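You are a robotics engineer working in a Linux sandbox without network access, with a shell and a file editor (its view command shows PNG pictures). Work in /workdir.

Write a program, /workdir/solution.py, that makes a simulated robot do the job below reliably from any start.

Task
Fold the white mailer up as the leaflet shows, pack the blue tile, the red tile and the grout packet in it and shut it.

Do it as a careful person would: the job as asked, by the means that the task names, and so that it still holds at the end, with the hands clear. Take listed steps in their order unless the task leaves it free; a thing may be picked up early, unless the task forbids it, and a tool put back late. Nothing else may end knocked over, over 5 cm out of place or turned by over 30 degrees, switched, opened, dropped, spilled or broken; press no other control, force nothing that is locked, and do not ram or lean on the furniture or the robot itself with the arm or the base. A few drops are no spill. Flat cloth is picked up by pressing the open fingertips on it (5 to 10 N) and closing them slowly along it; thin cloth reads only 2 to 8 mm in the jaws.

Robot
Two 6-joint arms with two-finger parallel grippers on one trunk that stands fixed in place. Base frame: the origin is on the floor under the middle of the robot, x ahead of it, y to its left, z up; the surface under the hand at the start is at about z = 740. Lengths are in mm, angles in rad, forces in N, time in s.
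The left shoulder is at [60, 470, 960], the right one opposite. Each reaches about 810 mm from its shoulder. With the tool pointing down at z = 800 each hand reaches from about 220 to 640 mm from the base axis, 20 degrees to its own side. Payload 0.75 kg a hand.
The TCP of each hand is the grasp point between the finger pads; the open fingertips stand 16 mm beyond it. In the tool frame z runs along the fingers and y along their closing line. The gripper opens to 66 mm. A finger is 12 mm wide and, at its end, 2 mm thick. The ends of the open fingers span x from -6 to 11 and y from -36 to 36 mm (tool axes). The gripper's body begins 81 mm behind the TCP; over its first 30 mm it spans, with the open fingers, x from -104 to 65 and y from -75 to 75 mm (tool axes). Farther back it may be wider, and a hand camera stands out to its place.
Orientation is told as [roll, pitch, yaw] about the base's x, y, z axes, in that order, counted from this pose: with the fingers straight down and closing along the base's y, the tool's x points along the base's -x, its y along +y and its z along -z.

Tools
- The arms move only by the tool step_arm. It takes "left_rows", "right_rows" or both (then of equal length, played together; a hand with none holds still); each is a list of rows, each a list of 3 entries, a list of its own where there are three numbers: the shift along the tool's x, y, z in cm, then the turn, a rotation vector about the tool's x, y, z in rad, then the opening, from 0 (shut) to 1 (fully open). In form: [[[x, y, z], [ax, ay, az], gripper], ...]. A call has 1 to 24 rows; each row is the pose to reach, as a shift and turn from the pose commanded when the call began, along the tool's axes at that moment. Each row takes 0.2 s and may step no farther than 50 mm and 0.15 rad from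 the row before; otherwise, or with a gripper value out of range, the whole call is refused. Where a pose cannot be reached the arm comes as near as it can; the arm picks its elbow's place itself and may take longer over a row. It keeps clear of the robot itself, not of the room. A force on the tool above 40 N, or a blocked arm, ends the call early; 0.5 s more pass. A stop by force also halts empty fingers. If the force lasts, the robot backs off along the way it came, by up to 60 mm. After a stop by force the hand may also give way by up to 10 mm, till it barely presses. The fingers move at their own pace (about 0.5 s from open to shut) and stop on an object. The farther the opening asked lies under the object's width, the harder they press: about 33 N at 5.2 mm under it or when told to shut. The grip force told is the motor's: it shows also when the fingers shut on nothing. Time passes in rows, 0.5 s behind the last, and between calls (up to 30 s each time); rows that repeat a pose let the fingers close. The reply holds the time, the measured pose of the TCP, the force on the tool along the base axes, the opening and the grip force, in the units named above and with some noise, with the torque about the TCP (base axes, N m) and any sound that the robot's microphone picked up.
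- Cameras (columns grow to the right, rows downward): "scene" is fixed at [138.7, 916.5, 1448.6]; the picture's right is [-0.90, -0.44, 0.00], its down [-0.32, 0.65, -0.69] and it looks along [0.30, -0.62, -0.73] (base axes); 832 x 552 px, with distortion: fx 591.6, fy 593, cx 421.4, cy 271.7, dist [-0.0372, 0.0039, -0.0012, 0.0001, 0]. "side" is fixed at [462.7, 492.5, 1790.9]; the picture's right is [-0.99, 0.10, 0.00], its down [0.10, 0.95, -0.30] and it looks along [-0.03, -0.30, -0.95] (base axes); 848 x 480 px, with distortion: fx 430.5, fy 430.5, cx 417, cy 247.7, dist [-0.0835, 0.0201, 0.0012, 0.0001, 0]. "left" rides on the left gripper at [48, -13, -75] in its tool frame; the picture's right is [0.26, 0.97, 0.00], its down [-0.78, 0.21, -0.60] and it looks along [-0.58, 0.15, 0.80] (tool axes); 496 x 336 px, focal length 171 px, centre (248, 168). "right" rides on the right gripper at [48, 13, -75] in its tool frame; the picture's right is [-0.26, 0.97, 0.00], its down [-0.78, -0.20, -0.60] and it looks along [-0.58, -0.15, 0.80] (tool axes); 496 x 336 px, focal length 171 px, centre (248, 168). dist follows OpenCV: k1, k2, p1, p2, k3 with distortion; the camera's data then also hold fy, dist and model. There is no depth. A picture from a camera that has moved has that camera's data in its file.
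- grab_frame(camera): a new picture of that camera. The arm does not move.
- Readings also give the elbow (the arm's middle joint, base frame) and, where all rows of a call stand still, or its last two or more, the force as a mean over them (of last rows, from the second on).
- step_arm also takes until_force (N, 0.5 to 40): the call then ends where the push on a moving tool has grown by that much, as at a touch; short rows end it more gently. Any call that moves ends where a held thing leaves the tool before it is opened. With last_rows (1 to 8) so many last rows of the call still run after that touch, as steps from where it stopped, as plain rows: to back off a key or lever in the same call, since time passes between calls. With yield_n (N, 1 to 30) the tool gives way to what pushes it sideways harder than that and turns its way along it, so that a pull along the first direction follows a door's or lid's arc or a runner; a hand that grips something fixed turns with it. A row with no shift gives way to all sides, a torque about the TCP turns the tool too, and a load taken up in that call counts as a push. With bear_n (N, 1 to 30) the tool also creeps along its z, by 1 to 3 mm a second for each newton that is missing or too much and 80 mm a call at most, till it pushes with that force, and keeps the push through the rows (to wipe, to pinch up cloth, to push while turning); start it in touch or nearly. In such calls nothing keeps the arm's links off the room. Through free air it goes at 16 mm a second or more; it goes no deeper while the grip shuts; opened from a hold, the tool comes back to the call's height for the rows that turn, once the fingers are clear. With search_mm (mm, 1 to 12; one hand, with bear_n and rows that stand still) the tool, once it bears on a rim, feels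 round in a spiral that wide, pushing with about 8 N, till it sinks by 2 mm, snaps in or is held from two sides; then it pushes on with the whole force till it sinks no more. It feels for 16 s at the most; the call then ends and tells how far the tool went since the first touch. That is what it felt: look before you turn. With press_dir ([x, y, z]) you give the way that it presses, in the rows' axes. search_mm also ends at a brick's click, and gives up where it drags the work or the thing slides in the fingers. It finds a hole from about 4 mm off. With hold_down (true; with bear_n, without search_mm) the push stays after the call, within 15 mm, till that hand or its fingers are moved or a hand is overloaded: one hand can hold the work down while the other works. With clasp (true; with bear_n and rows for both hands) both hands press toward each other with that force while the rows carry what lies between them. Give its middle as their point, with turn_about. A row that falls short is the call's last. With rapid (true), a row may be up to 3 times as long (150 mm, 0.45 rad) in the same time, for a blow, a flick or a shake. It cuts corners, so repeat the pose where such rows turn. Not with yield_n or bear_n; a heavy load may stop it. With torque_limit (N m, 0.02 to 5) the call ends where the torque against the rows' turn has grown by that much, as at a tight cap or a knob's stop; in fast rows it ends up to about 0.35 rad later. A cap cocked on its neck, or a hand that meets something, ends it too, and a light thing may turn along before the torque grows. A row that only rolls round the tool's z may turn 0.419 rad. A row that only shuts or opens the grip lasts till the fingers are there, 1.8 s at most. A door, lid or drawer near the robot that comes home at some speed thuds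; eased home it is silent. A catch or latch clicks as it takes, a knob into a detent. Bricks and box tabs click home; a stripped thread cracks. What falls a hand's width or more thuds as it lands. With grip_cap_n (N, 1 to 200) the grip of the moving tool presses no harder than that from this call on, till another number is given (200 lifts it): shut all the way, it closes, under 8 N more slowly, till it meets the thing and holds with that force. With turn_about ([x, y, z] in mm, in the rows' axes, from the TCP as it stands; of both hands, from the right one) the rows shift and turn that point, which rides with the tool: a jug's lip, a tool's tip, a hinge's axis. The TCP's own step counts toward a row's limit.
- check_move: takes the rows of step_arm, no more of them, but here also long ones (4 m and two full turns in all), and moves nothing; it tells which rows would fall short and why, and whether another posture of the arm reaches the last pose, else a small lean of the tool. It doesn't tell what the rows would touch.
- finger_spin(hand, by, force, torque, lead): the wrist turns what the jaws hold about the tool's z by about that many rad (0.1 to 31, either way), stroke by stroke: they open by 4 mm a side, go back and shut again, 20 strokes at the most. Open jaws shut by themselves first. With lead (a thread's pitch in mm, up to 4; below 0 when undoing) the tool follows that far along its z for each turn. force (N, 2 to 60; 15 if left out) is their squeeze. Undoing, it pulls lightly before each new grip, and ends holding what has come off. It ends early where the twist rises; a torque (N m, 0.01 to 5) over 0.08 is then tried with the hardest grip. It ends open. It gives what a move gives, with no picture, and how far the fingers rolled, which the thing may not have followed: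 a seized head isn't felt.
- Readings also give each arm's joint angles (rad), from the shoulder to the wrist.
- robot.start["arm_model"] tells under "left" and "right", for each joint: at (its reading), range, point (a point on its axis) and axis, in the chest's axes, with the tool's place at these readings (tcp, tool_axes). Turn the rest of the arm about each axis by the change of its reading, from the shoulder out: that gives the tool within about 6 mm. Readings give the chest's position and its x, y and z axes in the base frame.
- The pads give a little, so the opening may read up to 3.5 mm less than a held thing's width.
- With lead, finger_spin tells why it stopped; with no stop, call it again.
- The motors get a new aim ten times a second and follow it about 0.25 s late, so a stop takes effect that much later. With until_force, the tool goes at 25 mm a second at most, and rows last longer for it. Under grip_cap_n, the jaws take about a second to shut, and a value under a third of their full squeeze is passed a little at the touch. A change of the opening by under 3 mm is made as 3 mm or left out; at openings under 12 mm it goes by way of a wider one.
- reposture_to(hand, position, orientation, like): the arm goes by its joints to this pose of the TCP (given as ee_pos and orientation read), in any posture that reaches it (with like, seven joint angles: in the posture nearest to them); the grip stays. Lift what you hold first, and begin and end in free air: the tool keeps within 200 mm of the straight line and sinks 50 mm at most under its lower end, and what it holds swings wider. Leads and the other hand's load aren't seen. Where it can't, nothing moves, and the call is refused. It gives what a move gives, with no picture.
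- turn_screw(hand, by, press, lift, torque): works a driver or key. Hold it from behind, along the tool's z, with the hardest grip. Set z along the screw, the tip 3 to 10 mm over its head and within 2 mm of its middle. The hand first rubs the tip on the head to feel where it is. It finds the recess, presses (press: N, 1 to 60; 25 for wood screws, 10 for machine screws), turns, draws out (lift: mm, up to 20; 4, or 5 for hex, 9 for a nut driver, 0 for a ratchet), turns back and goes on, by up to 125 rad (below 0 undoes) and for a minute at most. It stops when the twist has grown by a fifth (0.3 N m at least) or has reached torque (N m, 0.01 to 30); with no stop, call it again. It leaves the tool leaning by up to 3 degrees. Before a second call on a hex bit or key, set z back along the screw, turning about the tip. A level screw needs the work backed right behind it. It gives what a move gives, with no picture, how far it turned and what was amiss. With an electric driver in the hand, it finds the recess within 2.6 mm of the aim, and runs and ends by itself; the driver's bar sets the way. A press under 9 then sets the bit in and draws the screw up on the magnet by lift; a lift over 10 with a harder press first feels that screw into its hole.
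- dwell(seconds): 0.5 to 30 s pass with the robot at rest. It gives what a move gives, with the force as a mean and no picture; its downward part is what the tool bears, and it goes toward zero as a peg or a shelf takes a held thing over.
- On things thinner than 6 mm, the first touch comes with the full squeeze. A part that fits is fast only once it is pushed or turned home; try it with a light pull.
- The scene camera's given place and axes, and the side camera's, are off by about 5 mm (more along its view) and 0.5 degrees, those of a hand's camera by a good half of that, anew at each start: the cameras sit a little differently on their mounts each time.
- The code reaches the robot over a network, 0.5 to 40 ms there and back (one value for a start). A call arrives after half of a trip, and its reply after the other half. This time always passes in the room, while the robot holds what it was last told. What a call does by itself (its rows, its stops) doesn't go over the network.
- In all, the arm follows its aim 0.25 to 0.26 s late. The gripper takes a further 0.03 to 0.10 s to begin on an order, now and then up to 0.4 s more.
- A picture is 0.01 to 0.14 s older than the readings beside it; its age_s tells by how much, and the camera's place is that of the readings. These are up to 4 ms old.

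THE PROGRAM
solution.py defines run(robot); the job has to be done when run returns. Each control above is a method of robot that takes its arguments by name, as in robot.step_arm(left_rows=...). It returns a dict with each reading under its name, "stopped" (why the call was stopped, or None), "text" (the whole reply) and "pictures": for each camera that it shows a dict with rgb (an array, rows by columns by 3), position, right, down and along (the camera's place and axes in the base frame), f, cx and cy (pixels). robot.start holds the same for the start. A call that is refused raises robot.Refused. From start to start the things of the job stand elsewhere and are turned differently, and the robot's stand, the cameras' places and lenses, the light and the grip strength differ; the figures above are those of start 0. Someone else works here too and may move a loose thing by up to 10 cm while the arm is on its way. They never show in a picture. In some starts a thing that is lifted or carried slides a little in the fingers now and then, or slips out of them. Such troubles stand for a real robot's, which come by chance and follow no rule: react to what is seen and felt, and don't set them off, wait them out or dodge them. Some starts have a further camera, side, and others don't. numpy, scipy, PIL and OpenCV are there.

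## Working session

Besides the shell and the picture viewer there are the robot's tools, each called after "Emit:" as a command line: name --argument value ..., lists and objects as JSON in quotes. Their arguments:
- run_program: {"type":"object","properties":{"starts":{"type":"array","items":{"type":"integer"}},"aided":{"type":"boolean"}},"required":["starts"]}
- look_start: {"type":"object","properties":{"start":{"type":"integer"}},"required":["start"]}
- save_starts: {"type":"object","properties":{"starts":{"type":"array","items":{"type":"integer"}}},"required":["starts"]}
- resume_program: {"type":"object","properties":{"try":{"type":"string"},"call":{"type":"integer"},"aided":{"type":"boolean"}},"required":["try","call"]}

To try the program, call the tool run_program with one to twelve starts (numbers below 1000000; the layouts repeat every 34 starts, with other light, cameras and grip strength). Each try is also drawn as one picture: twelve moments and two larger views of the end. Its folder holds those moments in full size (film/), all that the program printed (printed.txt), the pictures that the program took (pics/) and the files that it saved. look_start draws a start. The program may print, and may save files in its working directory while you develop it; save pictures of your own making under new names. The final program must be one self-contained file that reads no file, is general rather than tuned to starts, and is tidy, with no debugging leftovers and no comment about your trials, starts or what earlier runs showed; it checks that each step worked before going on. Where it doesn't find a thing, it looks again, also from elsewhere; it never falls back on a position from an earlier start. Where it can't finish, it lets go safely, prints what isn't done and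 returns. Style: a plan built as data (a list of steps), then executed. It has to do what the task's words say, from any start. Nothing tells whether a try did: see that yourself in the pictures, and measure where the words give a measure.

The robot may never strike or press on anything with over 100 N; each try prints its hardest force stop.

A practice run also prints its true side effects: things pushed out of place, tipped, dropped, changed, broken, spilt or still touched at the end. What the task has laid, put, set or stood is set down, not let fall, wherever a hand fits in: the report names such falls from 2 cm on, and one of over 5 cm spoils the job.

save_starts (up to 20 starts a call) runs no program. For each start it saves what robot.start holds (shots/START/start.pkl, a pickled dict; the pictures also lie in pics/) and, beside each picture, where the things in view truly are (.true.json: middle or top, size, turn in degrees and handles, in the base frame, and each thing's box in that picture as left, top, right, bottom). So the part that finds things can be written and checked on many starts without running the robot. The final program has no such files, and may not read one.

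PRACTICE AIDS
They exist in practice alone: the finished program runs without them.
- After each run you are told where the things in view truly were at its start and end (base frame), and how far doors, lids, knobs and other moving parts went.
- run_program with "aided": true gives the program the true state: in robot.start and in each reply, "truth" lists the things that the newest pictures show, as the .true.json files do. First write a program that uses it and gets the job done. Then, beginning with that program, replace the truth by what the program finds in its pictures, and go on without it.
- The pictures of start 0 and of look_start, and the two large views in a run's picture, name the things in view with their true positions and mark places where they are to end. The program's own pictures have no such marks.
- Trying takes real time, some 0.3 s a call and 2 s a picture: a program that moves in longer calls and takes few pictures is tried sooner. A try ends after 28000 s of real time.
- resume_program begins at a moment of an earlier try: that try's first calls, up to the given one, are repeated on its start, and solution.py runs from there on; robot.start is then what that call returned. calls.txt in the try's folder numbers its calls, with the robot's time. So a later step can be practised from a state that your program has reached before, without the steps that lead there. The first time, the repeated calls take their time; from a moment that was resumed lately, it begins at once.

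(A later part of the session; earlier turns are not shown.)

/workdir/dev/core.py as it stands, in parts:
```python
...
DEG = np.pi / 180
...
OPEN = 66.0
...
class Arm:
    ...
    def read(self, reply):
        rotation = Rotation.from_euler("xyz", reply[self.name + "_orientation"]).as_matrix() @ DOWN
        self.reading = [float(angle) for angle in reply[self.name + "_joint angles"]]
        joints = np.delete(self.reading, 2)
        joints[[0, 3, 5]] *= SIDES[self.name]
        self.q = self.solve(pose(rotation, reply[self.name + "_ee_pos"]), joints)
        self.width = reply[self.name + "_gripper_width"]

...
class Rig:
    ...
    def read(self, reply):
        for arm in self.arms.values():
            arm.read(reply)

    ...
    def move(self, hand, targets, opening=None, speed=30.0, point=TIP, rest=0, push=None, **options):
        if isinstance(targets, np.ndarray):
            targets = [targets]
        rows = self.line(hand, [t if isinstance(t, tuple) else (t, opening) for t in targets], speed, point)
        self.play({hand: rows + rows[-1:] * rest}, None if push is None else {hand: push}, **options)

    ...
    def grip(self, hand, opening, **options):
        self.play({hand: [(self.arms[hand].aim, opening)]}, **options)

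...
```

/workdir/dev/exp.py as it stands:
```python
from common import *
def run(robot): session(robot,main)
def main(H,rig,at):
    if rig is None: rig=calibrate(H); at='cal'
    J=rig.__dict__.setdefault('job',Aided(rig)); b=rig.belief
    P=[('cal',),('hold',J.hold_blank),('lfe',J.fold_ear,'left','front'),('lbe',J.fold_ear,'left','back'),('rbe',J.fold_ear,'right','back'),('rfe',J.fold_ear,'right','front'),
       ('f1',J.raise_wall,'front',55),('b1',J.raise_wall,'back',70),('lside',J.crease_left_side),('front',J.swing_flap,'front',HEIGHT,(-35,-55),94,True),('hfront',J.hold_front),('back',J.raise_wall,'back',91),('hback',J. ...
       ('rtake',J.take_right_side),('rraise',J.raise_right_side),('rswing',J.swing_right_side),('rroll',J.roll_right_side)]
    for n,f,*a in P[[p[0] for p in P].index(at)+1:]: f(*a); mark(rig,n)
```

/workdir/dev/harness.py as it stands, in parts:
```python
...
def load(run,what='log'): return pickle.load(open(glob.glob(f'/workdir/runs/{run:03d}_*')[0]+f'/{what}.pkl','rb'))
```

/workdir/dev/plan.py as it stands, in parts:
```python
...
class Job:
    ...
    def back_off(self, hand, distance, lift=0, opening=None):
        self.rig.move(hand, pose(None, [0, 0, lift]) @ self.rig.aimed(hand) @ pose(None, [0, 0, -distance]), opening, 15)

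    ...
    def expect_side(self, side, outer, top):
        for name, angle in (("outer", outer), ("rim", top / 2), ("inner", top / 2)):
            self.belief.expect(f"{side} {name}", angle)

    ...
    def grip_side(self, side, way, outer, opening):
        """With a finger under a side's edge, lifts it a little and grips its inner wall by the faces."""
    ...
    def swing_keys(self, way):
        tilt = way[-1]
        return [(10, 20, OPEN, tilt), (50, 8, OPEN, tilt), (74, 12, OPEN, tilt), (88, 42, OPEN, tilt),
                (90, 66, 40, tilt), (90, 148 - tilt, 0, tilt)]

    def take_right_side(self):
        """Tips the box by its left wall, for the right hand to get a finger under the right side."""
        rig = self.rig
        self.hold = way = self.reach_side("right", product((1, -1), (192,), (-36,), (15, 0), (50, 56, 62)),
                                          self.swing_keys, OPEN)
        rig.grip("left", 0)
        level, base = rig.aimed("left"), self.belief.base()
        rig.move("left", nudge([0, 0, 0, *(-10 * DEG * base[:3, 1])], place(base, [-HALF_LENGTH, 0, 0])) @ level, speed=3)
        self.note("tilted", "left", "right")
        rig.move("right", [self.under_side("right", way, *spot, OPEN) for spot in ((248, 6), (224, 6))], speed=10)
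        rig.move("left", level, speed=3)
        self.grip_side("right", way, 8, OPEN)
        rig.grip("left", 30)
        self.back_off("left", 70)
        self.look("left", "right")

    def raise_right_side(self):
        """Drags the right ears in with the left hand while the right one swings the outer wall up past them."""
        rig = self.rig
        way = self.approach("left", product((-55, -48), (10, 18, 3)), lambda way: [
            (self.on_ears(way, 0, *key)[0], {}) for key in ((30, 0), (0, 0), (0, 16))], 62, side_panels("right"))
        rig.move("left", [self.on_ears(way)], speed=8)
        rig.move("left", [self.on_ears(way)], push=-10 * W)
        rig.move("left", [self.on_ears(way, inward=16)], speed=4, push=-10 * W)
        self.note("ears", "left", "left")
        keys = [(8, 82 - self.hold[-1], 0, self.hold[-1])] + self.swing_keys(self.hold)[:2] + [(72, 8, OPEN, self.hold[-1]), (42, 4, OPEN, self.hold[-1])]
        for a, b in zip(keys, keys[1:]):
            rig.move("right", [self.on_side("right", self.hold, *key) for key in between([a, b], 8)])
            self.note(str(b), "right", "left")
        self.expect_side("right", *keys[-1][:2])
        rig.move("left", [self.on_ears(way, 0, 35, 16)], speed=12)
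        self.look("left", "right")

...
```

View /workdir/view/sheet.png

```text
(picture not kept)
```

```bash
cd /workdir/dev; python3 - <<'E'
s=open('plan.py').read()
s=s.replace("""((248, 6), (224, 6), (196, 12))], speed=10)
        rig.move("left", level, speed=3)
        rig.grip("left", 30)
        self.back_off("left", 70)
        self.expect_side("right", 10, 16)
""","""((248, 6), (224, 6))], speed=10)
        rig.move("left", level, speed=3)
        self.grip_side("right", way, 8, OPEN)
        rig.grip("left", 30)
        self.back_off("left", 70)
""")
s=s.replace("""        keys = self.swing_keys(self.hold)[:2] + [(72,""","""        keys = [(8, 82 - self.hold[-1], 0, self.hold[-1])] + self.swing_keys(self.hold)[:2] + [(72,""")
s=s.replace("return [(10, 10, OPEN, tilt), (50,","return [(10, 20, OPEN, tilt), (50,")
open('plan.py','w').write(s)
E
python3 dry.py 5 48 free 2>&1 | cut -c1-200 | tail -60; cat /tmp/dry/log.txt | grep chose
```

```text
call 215
  ! roll_right_side:450 left gap 1 body 104 jump 0.03 [-0.6  0.3  2.  -1.1  0.5  0.4] [-0.5  0.4  2.  -1.   0.6  0.5]
  ! back_off:111 right gap 1 body 80 jump 0.03 [1.  0.9 1.1 1.  0.5 0.3] [1.  0.9 1.1 1.  0.5 0.3]
dry ok t=471
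215 chose 17 (1, 192, -36, 0, 50)
229 chose 7 (-48, 3)
244 chose 12 (-1, -12)
253 chose 1 (-1, 26, 12)
```

Emit:
resume_program --try "048_start5" --call 215 --aided true

```text
start 5: the program ran to its end; ended at 450 s after 47 calls; force stops 0; side effects: sample box right inner is still touched; picture: runs/050_start5/film.png
truly, at the start (base frame, mm): white mailer middle [388.0, 224.0, 741.0], turned -92.0 degrees; blue tile middle [483.0, -228.0, 757.0], turned -29.0 degrees; white mailer inside top [392.0, 223.0, 742.0], turned -92.0 degrees; red tile middle [528.0, -156.0, 757.0], turned -29.0 degrees; grout packet middle [572.0, -84.0, 758.0], turned -34.0 degrees; sample board middle [528.0, -156.0, 744.0], turned -31.0 degrees; white mailer right inner wall middle [380.0, 22.0, 741.0], turned to 0.0 degrees (shut 90.0, open 0.0); white mailer right front ear middle [290.0, 106.0, 741.0], turned to -0.0 degrees (shut 90.0, open 0.0); white mailer front wall middle [293.0, 227.0, 741.0], turned to 0.0 degrees (shut 90.0, open 0.0); white mailer right outer wall middle [383.0, 94.0, 741.0], turned to 0.0 degrees (shut 90.0, open 0.0); white mailer right wall top middle [381.0, 57.0, 741.0], turned to 0.0 degrees (shut 90.0, open 0.0); white mailer right back ear middle [477.0, 99.0, 741.0], turned to 0.0 degrees (shut 90.0, open 0.0); white mailer back wall middle [483.0, 220.0, 741.0], turned to -0.0 degrees (shut 90.0, open 0.0); white mailer left front ear middle [299.0, 348.0, 741.0], turned to -0.0 degrees (shut 90.0, open 0.0); white mailer left outer wall middle [392.0, 353.0, 741.0], turned to -0.0 degrees (shut 90.0, open 0.0); white mailer left wall top middle [394.0, 390.0, 741.0], turned to 0.0 degrees (shut 90.0, open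 0.0)
truly, at the end (base frame, mm): white mailer middle [390.0, 232.0, 741.0], turned -93.0 degrees; blue tile middle [483.0, -228.0, 757.0], turned -29.0 degrees; white mailer inside top [394.0, 232.0, 742.0], turned -93.0 degrees; red tile middle [528.0, -156.0, 757.0], turned -29.0 degrees; grout packet middle [572.0, -84.0, 758.0], turned -34.0 degrees; white mailer right inner wall middle [387.0, 169.0, 814.0], turned to 17.8 degrees (shut 90.0, open 0.0); white mailer right wall top middle [385.0, 134.0, 810.0], turned to 70.6 degrees (shut 90.0, open 0.0); white mailer right front ear middle [351.0, 140.0, 774.0], turned to 89.4 degrees (shut 90.0, open 0.0); white mailer left wall top middle [396.0, 326.0, 809.0], turned to 87.5 degrees (shut 90.0, open 0.0); white mailer right outer wall middle [385.0, 134.0, 775.0], turned to 85.8 degrees (shut 90.0, open 0.0); white mailer left inner wall middle [396.0, 323.0, 776.0], turned to 92.7 degrees (shut 90.0, open 0.0); white mailer left outer wall middle [396.0, 328.0, 775.0], turned to 89.6 degrees (shut 90.0, open 0.0); white mailer right back ear middle [419.0, 136.0, 774.0], turned to 89.3 degrees (shut 90.0, open 0.0); white mailer left back ear middle [430.0, 323.0, 774.0], turned to 89.6 degrees (shut 90.0, open 0.0); white mailer front wall middle [329.0, 235.0, 775.0], turned to 89.8 degrees (shut 90.0, open 0.0); white mailer back wall middle [452.0, 228.0, 775.0], turned to 89.2 degrees (shut 90.0, open 0.0)
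truly, parts that move: white mailer right inner wall turns from 90 (shut) to 0 (open) degrees: 0 at the start, 0 to 17.9 on the way, 17.8 at the end; white mailer right front ear turns from 90 (shut) to 0 (open) degrees: -0 at the start, -0 to 106.9 on the way, 89.4 at the end; white mailer front wall turns from 90 (shut) to 0 (open) degrees: 0 at the start, 0 to 90.8 on the way, 89.8 at the end; white mailer right outer wall turns from 90 (shut) to 0 (open) degrees: 0 at the start, 0 to 86.2 on the way, 85.8 at the end; white mailer right wall top turns from 90 (shut) to 0 (open) degrees: 0 at the start, 0 to 70.6 on the way, 70.6 at the end; white mailer right back ear turns from 90 (shut) to 0 (open) degrees: 0 at the start, 0 to 106.1 on the way, 89.3 at the end; white mailer back wall turns from 90 (shut) to 0 (open) degrees: -0 at the start, -0 to 91 on the way, 89.2 at the end; white mailer left front ear turns from 90 (shut) to 0 (open) degrees: -0 at the start, -0 to 89.9 on the way, 89.5 at the end
```

```bash
cd /workdir; N=70 ./last 6 .5 | cut -c1-190
```

```text
15:18
215 resumed 048_start5 free 1.0
215 chose 17 (1, 192, -36, 0, 50)
218 look (219/232) | T 389 226 741 -93 t0 F=91 B=91 rr=1 lo=90 lr=88 li=92 lfe=90 lbe=90
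221 tilted at [-96.2  -0.6  18.7] miss [-1.5  0.5  0. ] g 5.5 F [ 3  7 -5] | T 388 226 753 -93 t7 F=91 B=91 rr=1 rfe=74 lo=90 lr=87 li=94 lfe=90
225 under at [167.2 -33.1  49.1] miss [-2.4 -2.9  2.8] g 65.9 F [ 9 -5  3] | T 392 227 741 -92 t0 B=90 ro=8 rr=13 ri=12 rfe=75 rbe=75 lo=90 lr=88 li=93 lfe=90 lbe=90
228 grip at [185.9 -36.9  27.1] miss [-0.5  0.9  0.1] g 0.8 F [-1  0  2] | T 391 225 741 -93 t0 F=88 B=88 ro=8 rr=15 ri=16 rfe=74 lo=90 lr=88 li=93 lfe=90 lbe=90
232 look (307/480) | T 391 225 741 -93 t0 ro=8 rr=15 ri=16 rfe=74 rbe=74 lo=90 lr=88 li=93 lfe=90 lbe=90
232 MARK rtake t=410 real 26
232 chose 8 (-48, 3)
235 look (82/117) | T 390 224 741 -93 t0 F=88 B=88 L=-42 ro=7 rr=15 ri=17 rfe=74 rbe=74 lr=88 li=93
239 ears at [104.1   1.5  62.9] miss [-3.6 -0.4 -1.6] g 65.1 F [7 6 5] | T 390 224 741 -93 t0 F=90 B=89 L=-42 ro=7 rr=15 ri=18 rfe=103 rbe=103 lr=88 li=93
241 (10, 20, 66.0, 50) at [167.5 -34.5  50.3] miss [-0.8 -1.5  0.2] g 65.9 F [ 0  2 -7] | T 390 224 741 -93 t0 F=90 B=89 L=-42 ro=11 rr=10 ri=11 rfe=105 rbe=104 lr=88 li=93
243 (50, 8, 66.0, 50) at [135.9 -34.8 100.7] miss [-1.7 -1.2  0.8] g 65.9 F [ 9 -5  2] | T 390 224 741 -93 t0 F=90 B=89 L=-42 ro=46 rr=9 ri=10 rfe=106 rbe=105 lr=88 li=93
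245 (72, 8, 66.0, 50) at [102.2 -34.2 117. ] miss [-0.6 -1.8  1.3] g 65.9 F [ 9 -7  3] | T 390 224 741 -93 t0 F=90 B=89 L=-42 ro=68 rr=9 ri=10 rfe=106 rbe=106 lr=88 li=93
247 (42, 4, 66.0, 50) at [144.6 -36.8  90.6] miss [0.8 0.8 0.7] g 65.9 F [-10   8  -7] | T 390 224 741 -93 t0 F=90 B=89 L=-42 ro=40 rr=6 ri=7 rfe=107 rbe=106 lr=88 li=93
250 look (399/487) | T 391 231 741 -93 t0 F=90 B=89 L=-42 T=-1 ro=37 rr=5 ri=7 rfe=86 rbe=86 lr=88
250 MARK rraise t=428 real 54
250 chose 15 (-1, -12)
254 look (91/144) | T 390 232 742 -94 t1 F=90 B=89 ro=36 rr=5 ri=7 rfe=86 rbe=86 lo=90 lr=88 li=93 lbe=90
257 pinned at [-48.2 -12.8   2.1] miss [ 0.2  0.8 -0.1] g 0.0 F [ 1  1 15] | T 391 232 741 -93 t0 F=90 B=89 ro=37 rr=5 ri=7 rfe=86 rbe=86 lo=90 lr=88 li=93 lbe=90
259 over at [ 67.3 -34.2  75.6] miss [ 0.8 -1.8 -3.4] g 0.0 F [-1  1  4] | T 391 232 741 -93 t0 F=90 B=89 ro=86 rr=69 ri=18 rfe=89 rbe=89 lo=90 lr=88 li=93 lbe=90
262 look (334/430) | T 390 232 741 -93 t0 F=90 B=89 ro=86 rr=71 ri=18 rfe=89 rbe=89 lo=90 lr=88 li=93 lbe=90
262 MARK rswing t=450 real 80
262 chose 0 None
  File " roomiest:90 < approach:98 < roll_right_side:447 < main:9 Failure('the left hand has no room to work')
```

```bash
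cd /workdir/dev; sed -i 's/product((1, -1), (192,), (-36,), (15, 0), (50, 56, 62))/product((1,), (194,), (-30,), (24,), (50, 56, 62))/' plan.py
W=-10 python3 dry.py 5 48 free 2>&1 | grep -v "no posture" | cut -c1-200 | tail -60; cat /tmp/dry/log.txt | grep chose
```

```text
call 215
(1, 194, -30, 24, 50) [40. 18. 41. 60. 42. 24. 15. 14.] [ 90. -60.  60.] [ 26. -25.  -6.]
(1, 194, -30, 24, 56) [38. 16. 39. 60. 43. 25. 13. 13.] [ 91. -60.  69.] [ 28. -44.  -4.]
(1, 194, -30, 24, 62) [28.  6. 29. 60. 43. 24. 12. 13.] [ 91. -60.  69.] [72. 95. 96.]
(-55, 10) [28.  2.  2.] [ 70. -60.  69.] [ 28. -57. -37.]
(-55, 18) [22. -2.  0.] [ 80. -60.  69.] [ 24. -56. -38.]
(-55, 3) [25.  6.  4.] [ 49. -60.  69.] [ 29. -59. -32.]
(-48, 10) [27.  5.  4.] [ 60. -60.  69.] [ 27. -58. -31.]
(-48, 18) [25. -0.  1.] [ 80. -60.  69.] [ 26. -56. -37.]
(-48, 3) [28.  7.  8.] [ 80. -60.  69.] [ 22. -60. -18.]
(-1, -12) [42. 12. 12.] [-88.  76.  88.] [-37. -88. -70.]
(-1, -22) [39. 11. 11.] [-70. -60.  69.] [-19.  38. -51.]
(1, -12) [43. -4. 14.] [ 34. -25. 107.] [-79. -13. -89.]
(1, -22) [39. -4. 11.] [ 34. -35. 107.] [-79. -13. -89.]
  ! swing_right_side:437 right gap 25 body 61 jump 0.41 [ 1.1  0.6  1.2  1.1 -0.2 -1.1] [ 1.2  0.9  1.7  2.5 -0.1  0.3]
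(-1, 18, 12) [22.  7. 22. 19. 19. 14.] [ 97. -29. 142.] [ 32. -57. -30.]
(-1, 18, 6) [24.  9.  9.  4.  5. -2.] [ 60. 123. 141.] [-113.   17.  -87.]
(-1, 10, 12) [16.  4. 26. 24. 25. 20.] [101. -31. 147.] [ 25. -62. -30.]
(-1, 10, 6) [21. 10. 11. 10. 10.  6.] [ 60. 123. 141.] [-121.   17.  -86.]
(-1, 10, 0) [18.  5. -2. -2. -4. -5.] [ 90. 123. 141.] [-110.  -14.  -95.]
(-1, 26, 12) [23. 12. 20. 15. 13.  9.] [ 60. 123. 141.] [-115.   18.  -76.]
(-1, 26, 6) [22.  4.  8.  3. -2. -3.] [ 60. 123. 141.] [-105.   17.  -88.]
dry ok t=470
215 chose 14 (1, 194, -30, 24, 50)
228 chose 7 (-48, 3)
243 chose 12 (-1, -12)
252 chose 9 (-1, 26, 12)
```

```bash
cd /workdir/dev; sed -i 's/product((1,), (194,), (-30,), (24,), (50, 56, 62))/product((1,), (194,), (-33,), (16,), (50, 56, 62))/' plan.py
python3 dry.py 5 48 free 2>&1 | grep -v "no posture" | cut -c1-200 | tail -60; cat /tmp/dry/log.txt | grep chose
```

```text
call 215
dry ok t=469
215 chose 15 (1, 194, -33, 16, 50)
228 chose 7 (-48, 3)
243 chose 12 (-1, -12)
252 chose 7 (-1, 26, 12)
```

Emit:
resume_program --try "048_start5" --call 215 --aided true

```text
start 5: the program ran to its end; ended at 475 s after 67 calls; force stops 0; side effects: none; picture: runs/051_start5/film.png
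truly, at the start (base frame, mm): white mailer middle [388.0, 224.0, 741.0], turned -92.0 degrees; blue tile middle [483.0, -228.0, 757.0], turned -29.0 degrees; white mailer inside top [392.0, 223.0, 742.0], turned -92.0 degrees; red tile middle [528.0, -156.0, 757.0], turned -29.0 degrees; grout packet middle [572.0, -84.0, 758.0], turned -34.0 degrees; sample board middle [528.0, -156.0, 744.0], turned -31.0 degrees; white mailer right inner wall middle [380.0, 22.0, 741.0], turned to 0.0 degrees (shut 90.0, open 0.0); white mailer right front ear middle [290.0, 106.0, 741.0], turned to -0.0 degrees (shut 90.0, open 0.0); white mailer front wall middle [293.0, 227.0, 741.0], turned to 0.0 degrees (shut 90.0, open 0.0); white mailer right outer wall middle [383.0, 94.0, 741.0], turned to 0.0 degrees (shut 90.0, open 0.0); white mailer right wall top middle [381.0, 57.0, 741.0], turned to 0.0 degrees (shut 90.0, open 0.0); white mailer right back ear middle [477.0, 99.0, 741.0], turned to 0.0 degrees (shut 90.0, open 0.0); white mailer back wall middle [483.0, 220.0, 741.0], turned to -0.0 degrees (shut 90.0, open 0.0); white mailer left front ear middle [299.0, 348.0, 741.0], turned to -0.0 degrees (shut 90.0, open 0.0); white mailer left outer wall middle [392.0, 353.0, 741.0], turned to -0.0 degrees (shut 90.0, open 0.0); white mailer left wall top middle [394.0, 390.0, 741.0], turned to 0.0 degrees (shut 90.0, open 0.0)
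truly, at the end (base frame, mm): white mailer middle [392.0, 234.0, 741.0], turned -94.0 degrees; blue tile middle [483.0, -228.0, 757.0], turned -29.0 degrees; white mailer inside top [396.0, 234.0, 742.0], turned -94.0 degrees; red tile middle [528.0, -156.0, 757.0], turned -29.0 degrees; grout packet middle [572.0, -84.0, 758.0], turned -34.0 degrees; white mailer right wall top middle [385.0, 141.0, 809.0], turned to 88.7 degrees (shut 90.0, open 0.0); white mailer right inner wall middle [385.0, 143.0, 776.0], turned to 91.2 degrees (shut 90.0, open 0.0); white mailer right outer wall middle [385.0, 138.0, 775.0], turned to 89.6 degrees (shut 90.0, open 0.0); white mailer right back ear middle [419.0, 138.0, 774.0], turned to 89.5 degrees (shut 90.0, open 0.0); white mailer right front ear middle [351.0, 143.0, 774.0], turned to 89.5 degrees (shut 90.0, open 0.0); white mailer right lid wing middle [486.0, 113.0, 854.0], turned to 0.3 degrees (shut 90.0, open 0.0); white mailer back wall middle [453.0, 230.0, 775.0], turned to 89.2 degrees (shut 90.0, open 0.0); white mailer lid middle [494.0, 227.0, 853.0], turned to -41.5 degrees (shut 90.0, open 0.0); white mailer front wall middle [331.0, 239.0, 775.0], turned to 89.2 degrees (shut 90.0, open 0.0); white mailer left wall top middle [399.0, 328.0, 809.0], turned to 87.1 degrees (shut 90.0, open 0.0); white mailer tuck flap middle [555.0, 222.0, 920.0], turned to -0.9 degrees (shut 90.0, open 0.0)
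truly, parts that move: white mailer right inner wall turns from 90 (shut) to 0 (open) degrees: 0 at the start, 0 to 92 on the way, 91.2 at the end; white mailer right front ear turns from 90 (shut) to 0 (open) degrees: -0 at the start, -0 to 104.5 on the way, 89.5 at the end; white mailer front wall turns from 90 (shut) to 0 (open) degrees: 0 at the start, 0 to 90.8 on the way, 89.2 at the end; white mailer right outer wall turns from 90 (shut) to 0 (open) degrees: 0 at the start, 0 to 90.3 on the way, 89.6 at the end; white mailer right wall top turns from 90 (shut) to 0 (open) degrees: 0 at the start, 0 to 100.6 on the way, 88.7 at the end; white mailer right back ear turns from 90 (shut) to 0 (open) degrees: 0 at the start, 0 to 102.8 on the way, 89.5 at the end; white mailer back wall turns from 90 (shut) to 0 (open) degrees: -0 at the start, -0 to 91 on the way, 89.2 at the end; white mailer left front ear turns from 90 (shut) to 0 (open) degrees: -0 at the start, -0 to 89.9 on the way, 89.5 at the end
```

```bash
cd /workdir; N=32 ./last 6 .5 | cut -c1-190
```

```text
15:21
215 chose 15 (1, 194, -33, 16, 50)
217 look (181/201) | T 389 226 741 -93 t0 F=91 B=91 rr=1 rfe=74 lo=90 lr=88 li=92 lfe=90
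220 tilted at [-97.4  -0.4  19. ] miss [ 0.1  0.7 -0.2] g 5.5 F [ 2  8 -5] | T 388 227 753 -93 t7 F=91 B=91 rr=1 rfe=74 lo=90 lr=87 li=94 lfe=90
224 under at [169.5 -29.9  51.1] miss [-3.2 -3.1  2.1] g 65.9 F [ 9 -4  3] | T 392 227 741 -92 t0 F=90 B=90 ro=8 rr=13 ri=12 rfe=75 lo=90 lr=87 li=93 lfe=90 lbe=90
227 grip at [186.5 -33.7  27.9] miss [0.5 0.7 0.6] g 0.8 F [-1  1  3] | T 391 225 741 -93 t0 F=89 B=89 ro=8 rr=17 ri=14 rfe=74 lo=90 lr=87 li=93 lfe=90 lbe=90
231 look (323/445) | T 391 224 741 -93 t0 ro=8 rr=18 ri=14 rfe=74 rbe=74 lo=90 lr=87 li=93 lfe=90 lbe=90
231 MARK rtake t=408 real 28
231 chose 8 (-48, 3)
234 look (84/117) | T 391 224 741 -93 t0 F=89 B=89 L=-42 ro=7 rr=18 ri=14 rfe=74 rbe=74 lr=87 li=93
238 ears at [103.7   1.7  63.7] miss [-3.2 -0.6 -2.5] g 65.1 F [6 6 8] | T 391 224 741 -93 t0 F=89 B=89 L=-42 ro=7 rr=19 ri=14 rfe=101 rbe=100 lr=87 li=93
240 (10, 20, 66.0, 50) at [169.9 -30.8  50.9] miss [-1.4 -2.2  0.6] g 65.9 F [ 0  1 -8] | T 391 224 741 -93 t0 F=89 B=89 L=-42 ro=11 rr=13 ri=6 rfe=103 rbe=101 lr=87 li=93
242 (50, 8, 66.0, 50) at [137.1 -30.8 102.3] miss [-1.8 -2.2  0.9] g 65.9 F [ 8 -2  5] | T 391 224 741 -93 t0 F=89 B=89 L=-42 ro=47 rr=12 ri=5 rfe=104 rbe=102 lr=87 li=93
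244 (72, 8, 66.0, 50) at [101.8 -32.2 118.3] miss [ 0.2 -0.8  2.1] g 65.9 F [10 -1  4] | T 391 224 741 -93 t0 F=89 B=89 L=-42 ro=71 rr=12 ri=5 rfe=104 rbe=102 lr=87 li=93
246 (42, 4, 66.0, 50) at [145.3 -33.2  91.7] miss [1.5 0.2 1. ] g 65.9 F [-11   4  -7] | T 391 224 741 -93 t0 F=89 B=90 L=-42 ro=40 rr=9 ri=2 rfe=104 rbe=103 lr=87 li=93
249 look (374/441) | T 391 228 741 -94 t0 F=89 B=90 L=-42 T=-1 ro=38 rr=8 ri=2 rfe=86 rbe=86 lr=87
249 MARK rraise t=426 real 57
249 chose 14 (-1, -12)
253 look (82/144) | T 391 229 742 -94 t1 F=89 B=90 ro=38 rr=8 ri=2 rfe=86 rbe=86 lo=90 lr=87 li=93 lbe=90
256 pinned at [-48.  -12.5   2.1] miss [ 0.   0.5 -0.1] g 0.0 F [ 0  1 15] | T 391 229 741 -94 t0 F=89 B=90 ro=39 rr=8 ri=2 rfe=86 rbe=86 lo=90 lr=87 li=93 lbe=90
258 over at [ 65.1 -31.3  75.3] miss [ 1.  -1.7 -3.4] g 0.0 F [-2  0  4] | T 391 229 741 -94 t0 F=89 B=90 ro=87 rr=77 ri=11 rfe=89 rbe=89 lo=90 lr=87 li=93 lbe=90
261 look (330/424) | T 391 229 741 -94 t0 F=89 B=90 ro=87 rr=78 ri=11 rfe=89 rbe=89 lo=90 lr=87 li=93 lbe=90
261 MARK rswing t=448 real 83
261 chose 8 (-1, 26, 12)
264 look (99/138) | T 391 229 741 -94 t0 F=89 B=90 L=-42 T=-1 ro=87 rr=82 ri=10 rfe=89 rbe=89 lr=87
266 taken at [79.3 21.8 89.5] miss [ 0.4 -0.1 -0.9] g 65.9 F [0 2 5] | T 391 229 741 -94 t0 F=89 B=90 L=-42 T=-1 ro=86 rr=86 ri=10 rfe=89 rbe=89 lr=87
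270 astride at [82.9 27.7 59.4] miss [ 0.4 -0.1 -0.5] g 65.9 F [-8 -7  2] | T 391 229 741 -94 t0 F=89 B=90 L=-42 ro=86 rr=92 ri=8 rfe=89 rbe=89 lr=87 li=93
272 rolled at [87.  26.7 30.4] miss [ 0.3 -0.9 -1.9] g 20.7 F [4 6 0] | T 392 229 741 -93 t0 F=89 B=90 L=-42 ro=89 rr=101 ri=62 rfe=90 rbe=90 li=93 lbe=90
  > 273 heard: click, click
274 squeezed at [93.2 29.6 28.7] miss [ 0.1 -3.5 -4.5] g 6.2 F [-9 -8  9] | T 394 231 753 -93 t7 F=89 B=89 L=-42 ro=90 rr=88 ri=92 rfe=90 rbe=90 li=93 lbe=90
277 seated False at [88.3 22.9 12.2] miss [4.9 6.7 9.5] g 6.2 F [ 3  2 10] | T 392 234 741 -94 t0 F=89 B=89 L=-42 ro=90 rr=89 ri=92 rfe=90 rbe=90 li=93 lbe=90
282 look (585/763) | T 392 234 741 -94 t0 F=89 B=89 L=-42 T=-1 ro=90 rr=89 ri=91 rfe=90 rbe=90 lr=87
282 MARK rroll t=475 real 119
```

```bash
cd /workdir/dev
python3 - <<'E'
import json,glob
from core import *
np.set_printoptions(precision=1,suppress=True,linewidth=200)
S={'L':np.array([60,470,960.]),'R':np.array([60,-470,960.])}
for n in range(34):
    th={}
    for f in glob.glob(f'/workdir/shots/{n}/pics/*.true.json'):
        for t in json.load(open(f))['things']: th[t['name']]=t
    if n==5:
        for k in ('white mailer inside','blue tile','grout packet','sample board'): print(th[k])
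    m=th['white mailer']; o='%2d M %d %d %d |'%(n,*m['centre'][:2],m['yaw'])
    for k in ('blue tile','red tile','grout packet'):
        if k not in th: o+=' ---- |'; continue
        t=th[k]; c=np.array(t['centre']); a=np.array([np.cos(t['yaw']*DEG),np.sin(t['yaw']*DEG),0]); o+=' %d %4d %4d'%(*c[:2],t['yaw'])
        for h in S:
            ok=[l for l in range(0,70,5) if min(np.linalg.norm(c+210*(s*np.sin(l*DEG)*a+[0,0,np.cos(l*DEG)])-S[h]) for s in (1,-1))<595]
            o+=' %s%-2s'%(h,ok[0] if ok else '-')
        o+=' |'
    print(o)
E
```

```text
 0 M 350 358 -59 | 375    4 -146 L0  R0  | 421  -68 -146 L-  R0  | 466 -140 -151 L-  R0  |
 1 M 390 321 -90 | 459    5 -127 L-  R10 | 525  -48 -127 L-  R10 | 591 -101 -132 L-  R15 |
 2 M 321 255 -92 | 444 -240   -1 L-  R0  | 449 -155   -1 L-  R0  | 454  -70   -7 L35 R0  |
 3 M 294 215 -119 | 532 -102  156 L60 R5  | 494 -178  156 L-  R0  | 456 -255  151 L-  R0  |
 4 M 347 235 -98 | 442 -256   15 L-  R0  | 423 -173   15 L-  R0  | 404  -91   10 L-  R0  |
{'name': 'white mailer inside', 'top': [392.0, 223.0, 742.0], 'size': [152.0, 96.0], 'yaw': -92.0}
{'name': 'blue tile', 'centre': [483.0, -228.0, 757.0], 'size': [100.0, 50.0, 16.0], 'yaw': -29.0, 'tilt': 0, 'foot_top_z': [749.0, 765.0], 'box': [27, 84, 73, 134]}
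{'name': 'grout packet', 'centre': [572.0, -84.0, 758.0], 'size': [70.0, 45.0, 18.0], 'yaw': -34.0, 'tilt': 0, 'foot_top_z': [749.0, 767.0]}
{'name': 'sample board', 'centre': [528.0, -156.0, 744.0], 'size': [140.0, 260.0, 9.0], 'yaw': -31.0, 'tilt': 0, 'foot_top_z': [740.0, 749.0], 'box': [21, 67, 122, 133]}
 5 M 388 224 -92 | 483 -228  -29 L-  R0  | 528 -156  -29 L-  R0  | 572  -84  -34 L55 R-  |
 6 M 353 398 -99 | 483  -64  -35 L30 R0  | 534    4  -35 L20 R-  | 584   72  -40 L20 R-  |
 7 M 353 249 -73 | 385 -144 -102 L45 R0  | 467 -164 -102 L-  R0  | 550 -185 -107 L-  R0  |
 8 M 386 381 -102 | 535   88  175 L5  R-  | 524    4  175 L25 R40 | 514  -80  170 L60 R5  |
 9 M 407 283 -77 | 534 -186   71 L-  R0  | 454 -156   71 L-  R0  | 375 -126   66 L50 R0  |
10 M 378 314 -69 | 502  -40   83 L40 R10 | 418  -27   83 L10 R0  | 335  -13   78 L0  R0  |
11 M 293 261 -84 | 442 -162   53 L-  R0  | 376 -109   53 L-  R0  | 310  -56   48 L0  R0  |
12 M 373 329 -92 | 476    3  140 L10 R-  | 419  -60  140 L15 R0  | 361 -123  135 L25 R0  |
13 M 366 317 -58 | 605 -189   49 L-  R10 | 543 -131   49 L-  R0  | 480  -74   44 L-  R0  |
14 M 372 258 -103 | 470  -43  172 L30 R0  | 456 -127  172 L-  R0  | 442 -211  167 L-  R0  |
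15 M 339 361 -125 | 596   39  126 L30 R-  | 525   -9  126 L25 R-  | 455  -57  121 L20 R0  |
16 M 448 349 -77 | 400   31  176 L0  R10 | 391  -54  176 L15 R0  | 383 -138  171 L-  R0  |
17 M 381 207 -56 | 520 -135   67 L-  R0  | 443  -99   67 L-  R0  | 366  -63   62 L15 R0  |
18 M 367 382 -113 | 343   82 -162 L0  R15 | 366    1 -162 L0  R0  | 390  -81 -167 L-  R0  |
19 M 453 278 -54 | 387 -181  -82 L45 R0  | 472 -173  -82 L-  R0  | 556 -164  -87 L-  R0  |
20 M 400 218 -62 | 470 -253  -61 L-  R0  | 545 -214  -61 L-  R0  | 621 -175  -66 L-  R-  |
21 M 341 223 -127 | 502 -246  -14 L-  R0  | 525 -164  -14 L-  R0  | 548  -83  -19 L60 R20 |
22 M 335 269 -62 | 506  -31   97 L30 R15 | 421  -38   97 L10 R0  | 337  -45   92 L0  R0  |
23 M 338 276 -72 | 501  -22  168 L25 R20 | 480 -104  168 L65 R0  | 460 -187  163 L-  R0  |
24 M 377 331 -60 | 551  -97   75 L-  R10 | 470  -72   75 L60 R0  | 389  -47   70 L10 R0  |
25 M 303 216 -123 | 360 -114 -131 L-  R0  | 422 -173 -131 L-  R0  | 484 -231 -136 L-  R0  |
26 M 383 390 -58 | 418 -134    0 L-  R0  | 420  -49    0 L20 R0  | 422   36   -5 L0  R20 |
27 M 323 251 -85 | 422 -109 -128 L-  R0  | 487 -163 -128 L-  R0  | 552 -218 -133 L-  R0  |
28 M 334 290 -88 | 521  -64  117 L35 R-  | 444 -100  117 L30 R0  | 366 -135  112 L25 R0  |
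29 M 328 202 -94 | 567 -191   59 L-  R0  | 496 -144   59 L-  R0  | 425  -98   54 L-  R0  |
30 M 357 188 -62 | 426 -144 -153 L-  R0  | 461 -221 -153 L-  R0  | 497 -298 -158 L-  R0  |
31 M 334 155 -123 | 629 -143   62 L-  R25 | 556 -100   62 L-  R10 | 482  -57   57 L-  R0  |
32 M 385 296 -96 | 348  -29 -162 L0  R0  | 372 -111 -162 L-  R0  | 395 -192 -167 L-  R0  |
33 M 385 282 -58 | 364 -165  -49 L35 R0  | 429 -111  -49 L30 R0  | 495  -57  -54 L25 R20 |
```

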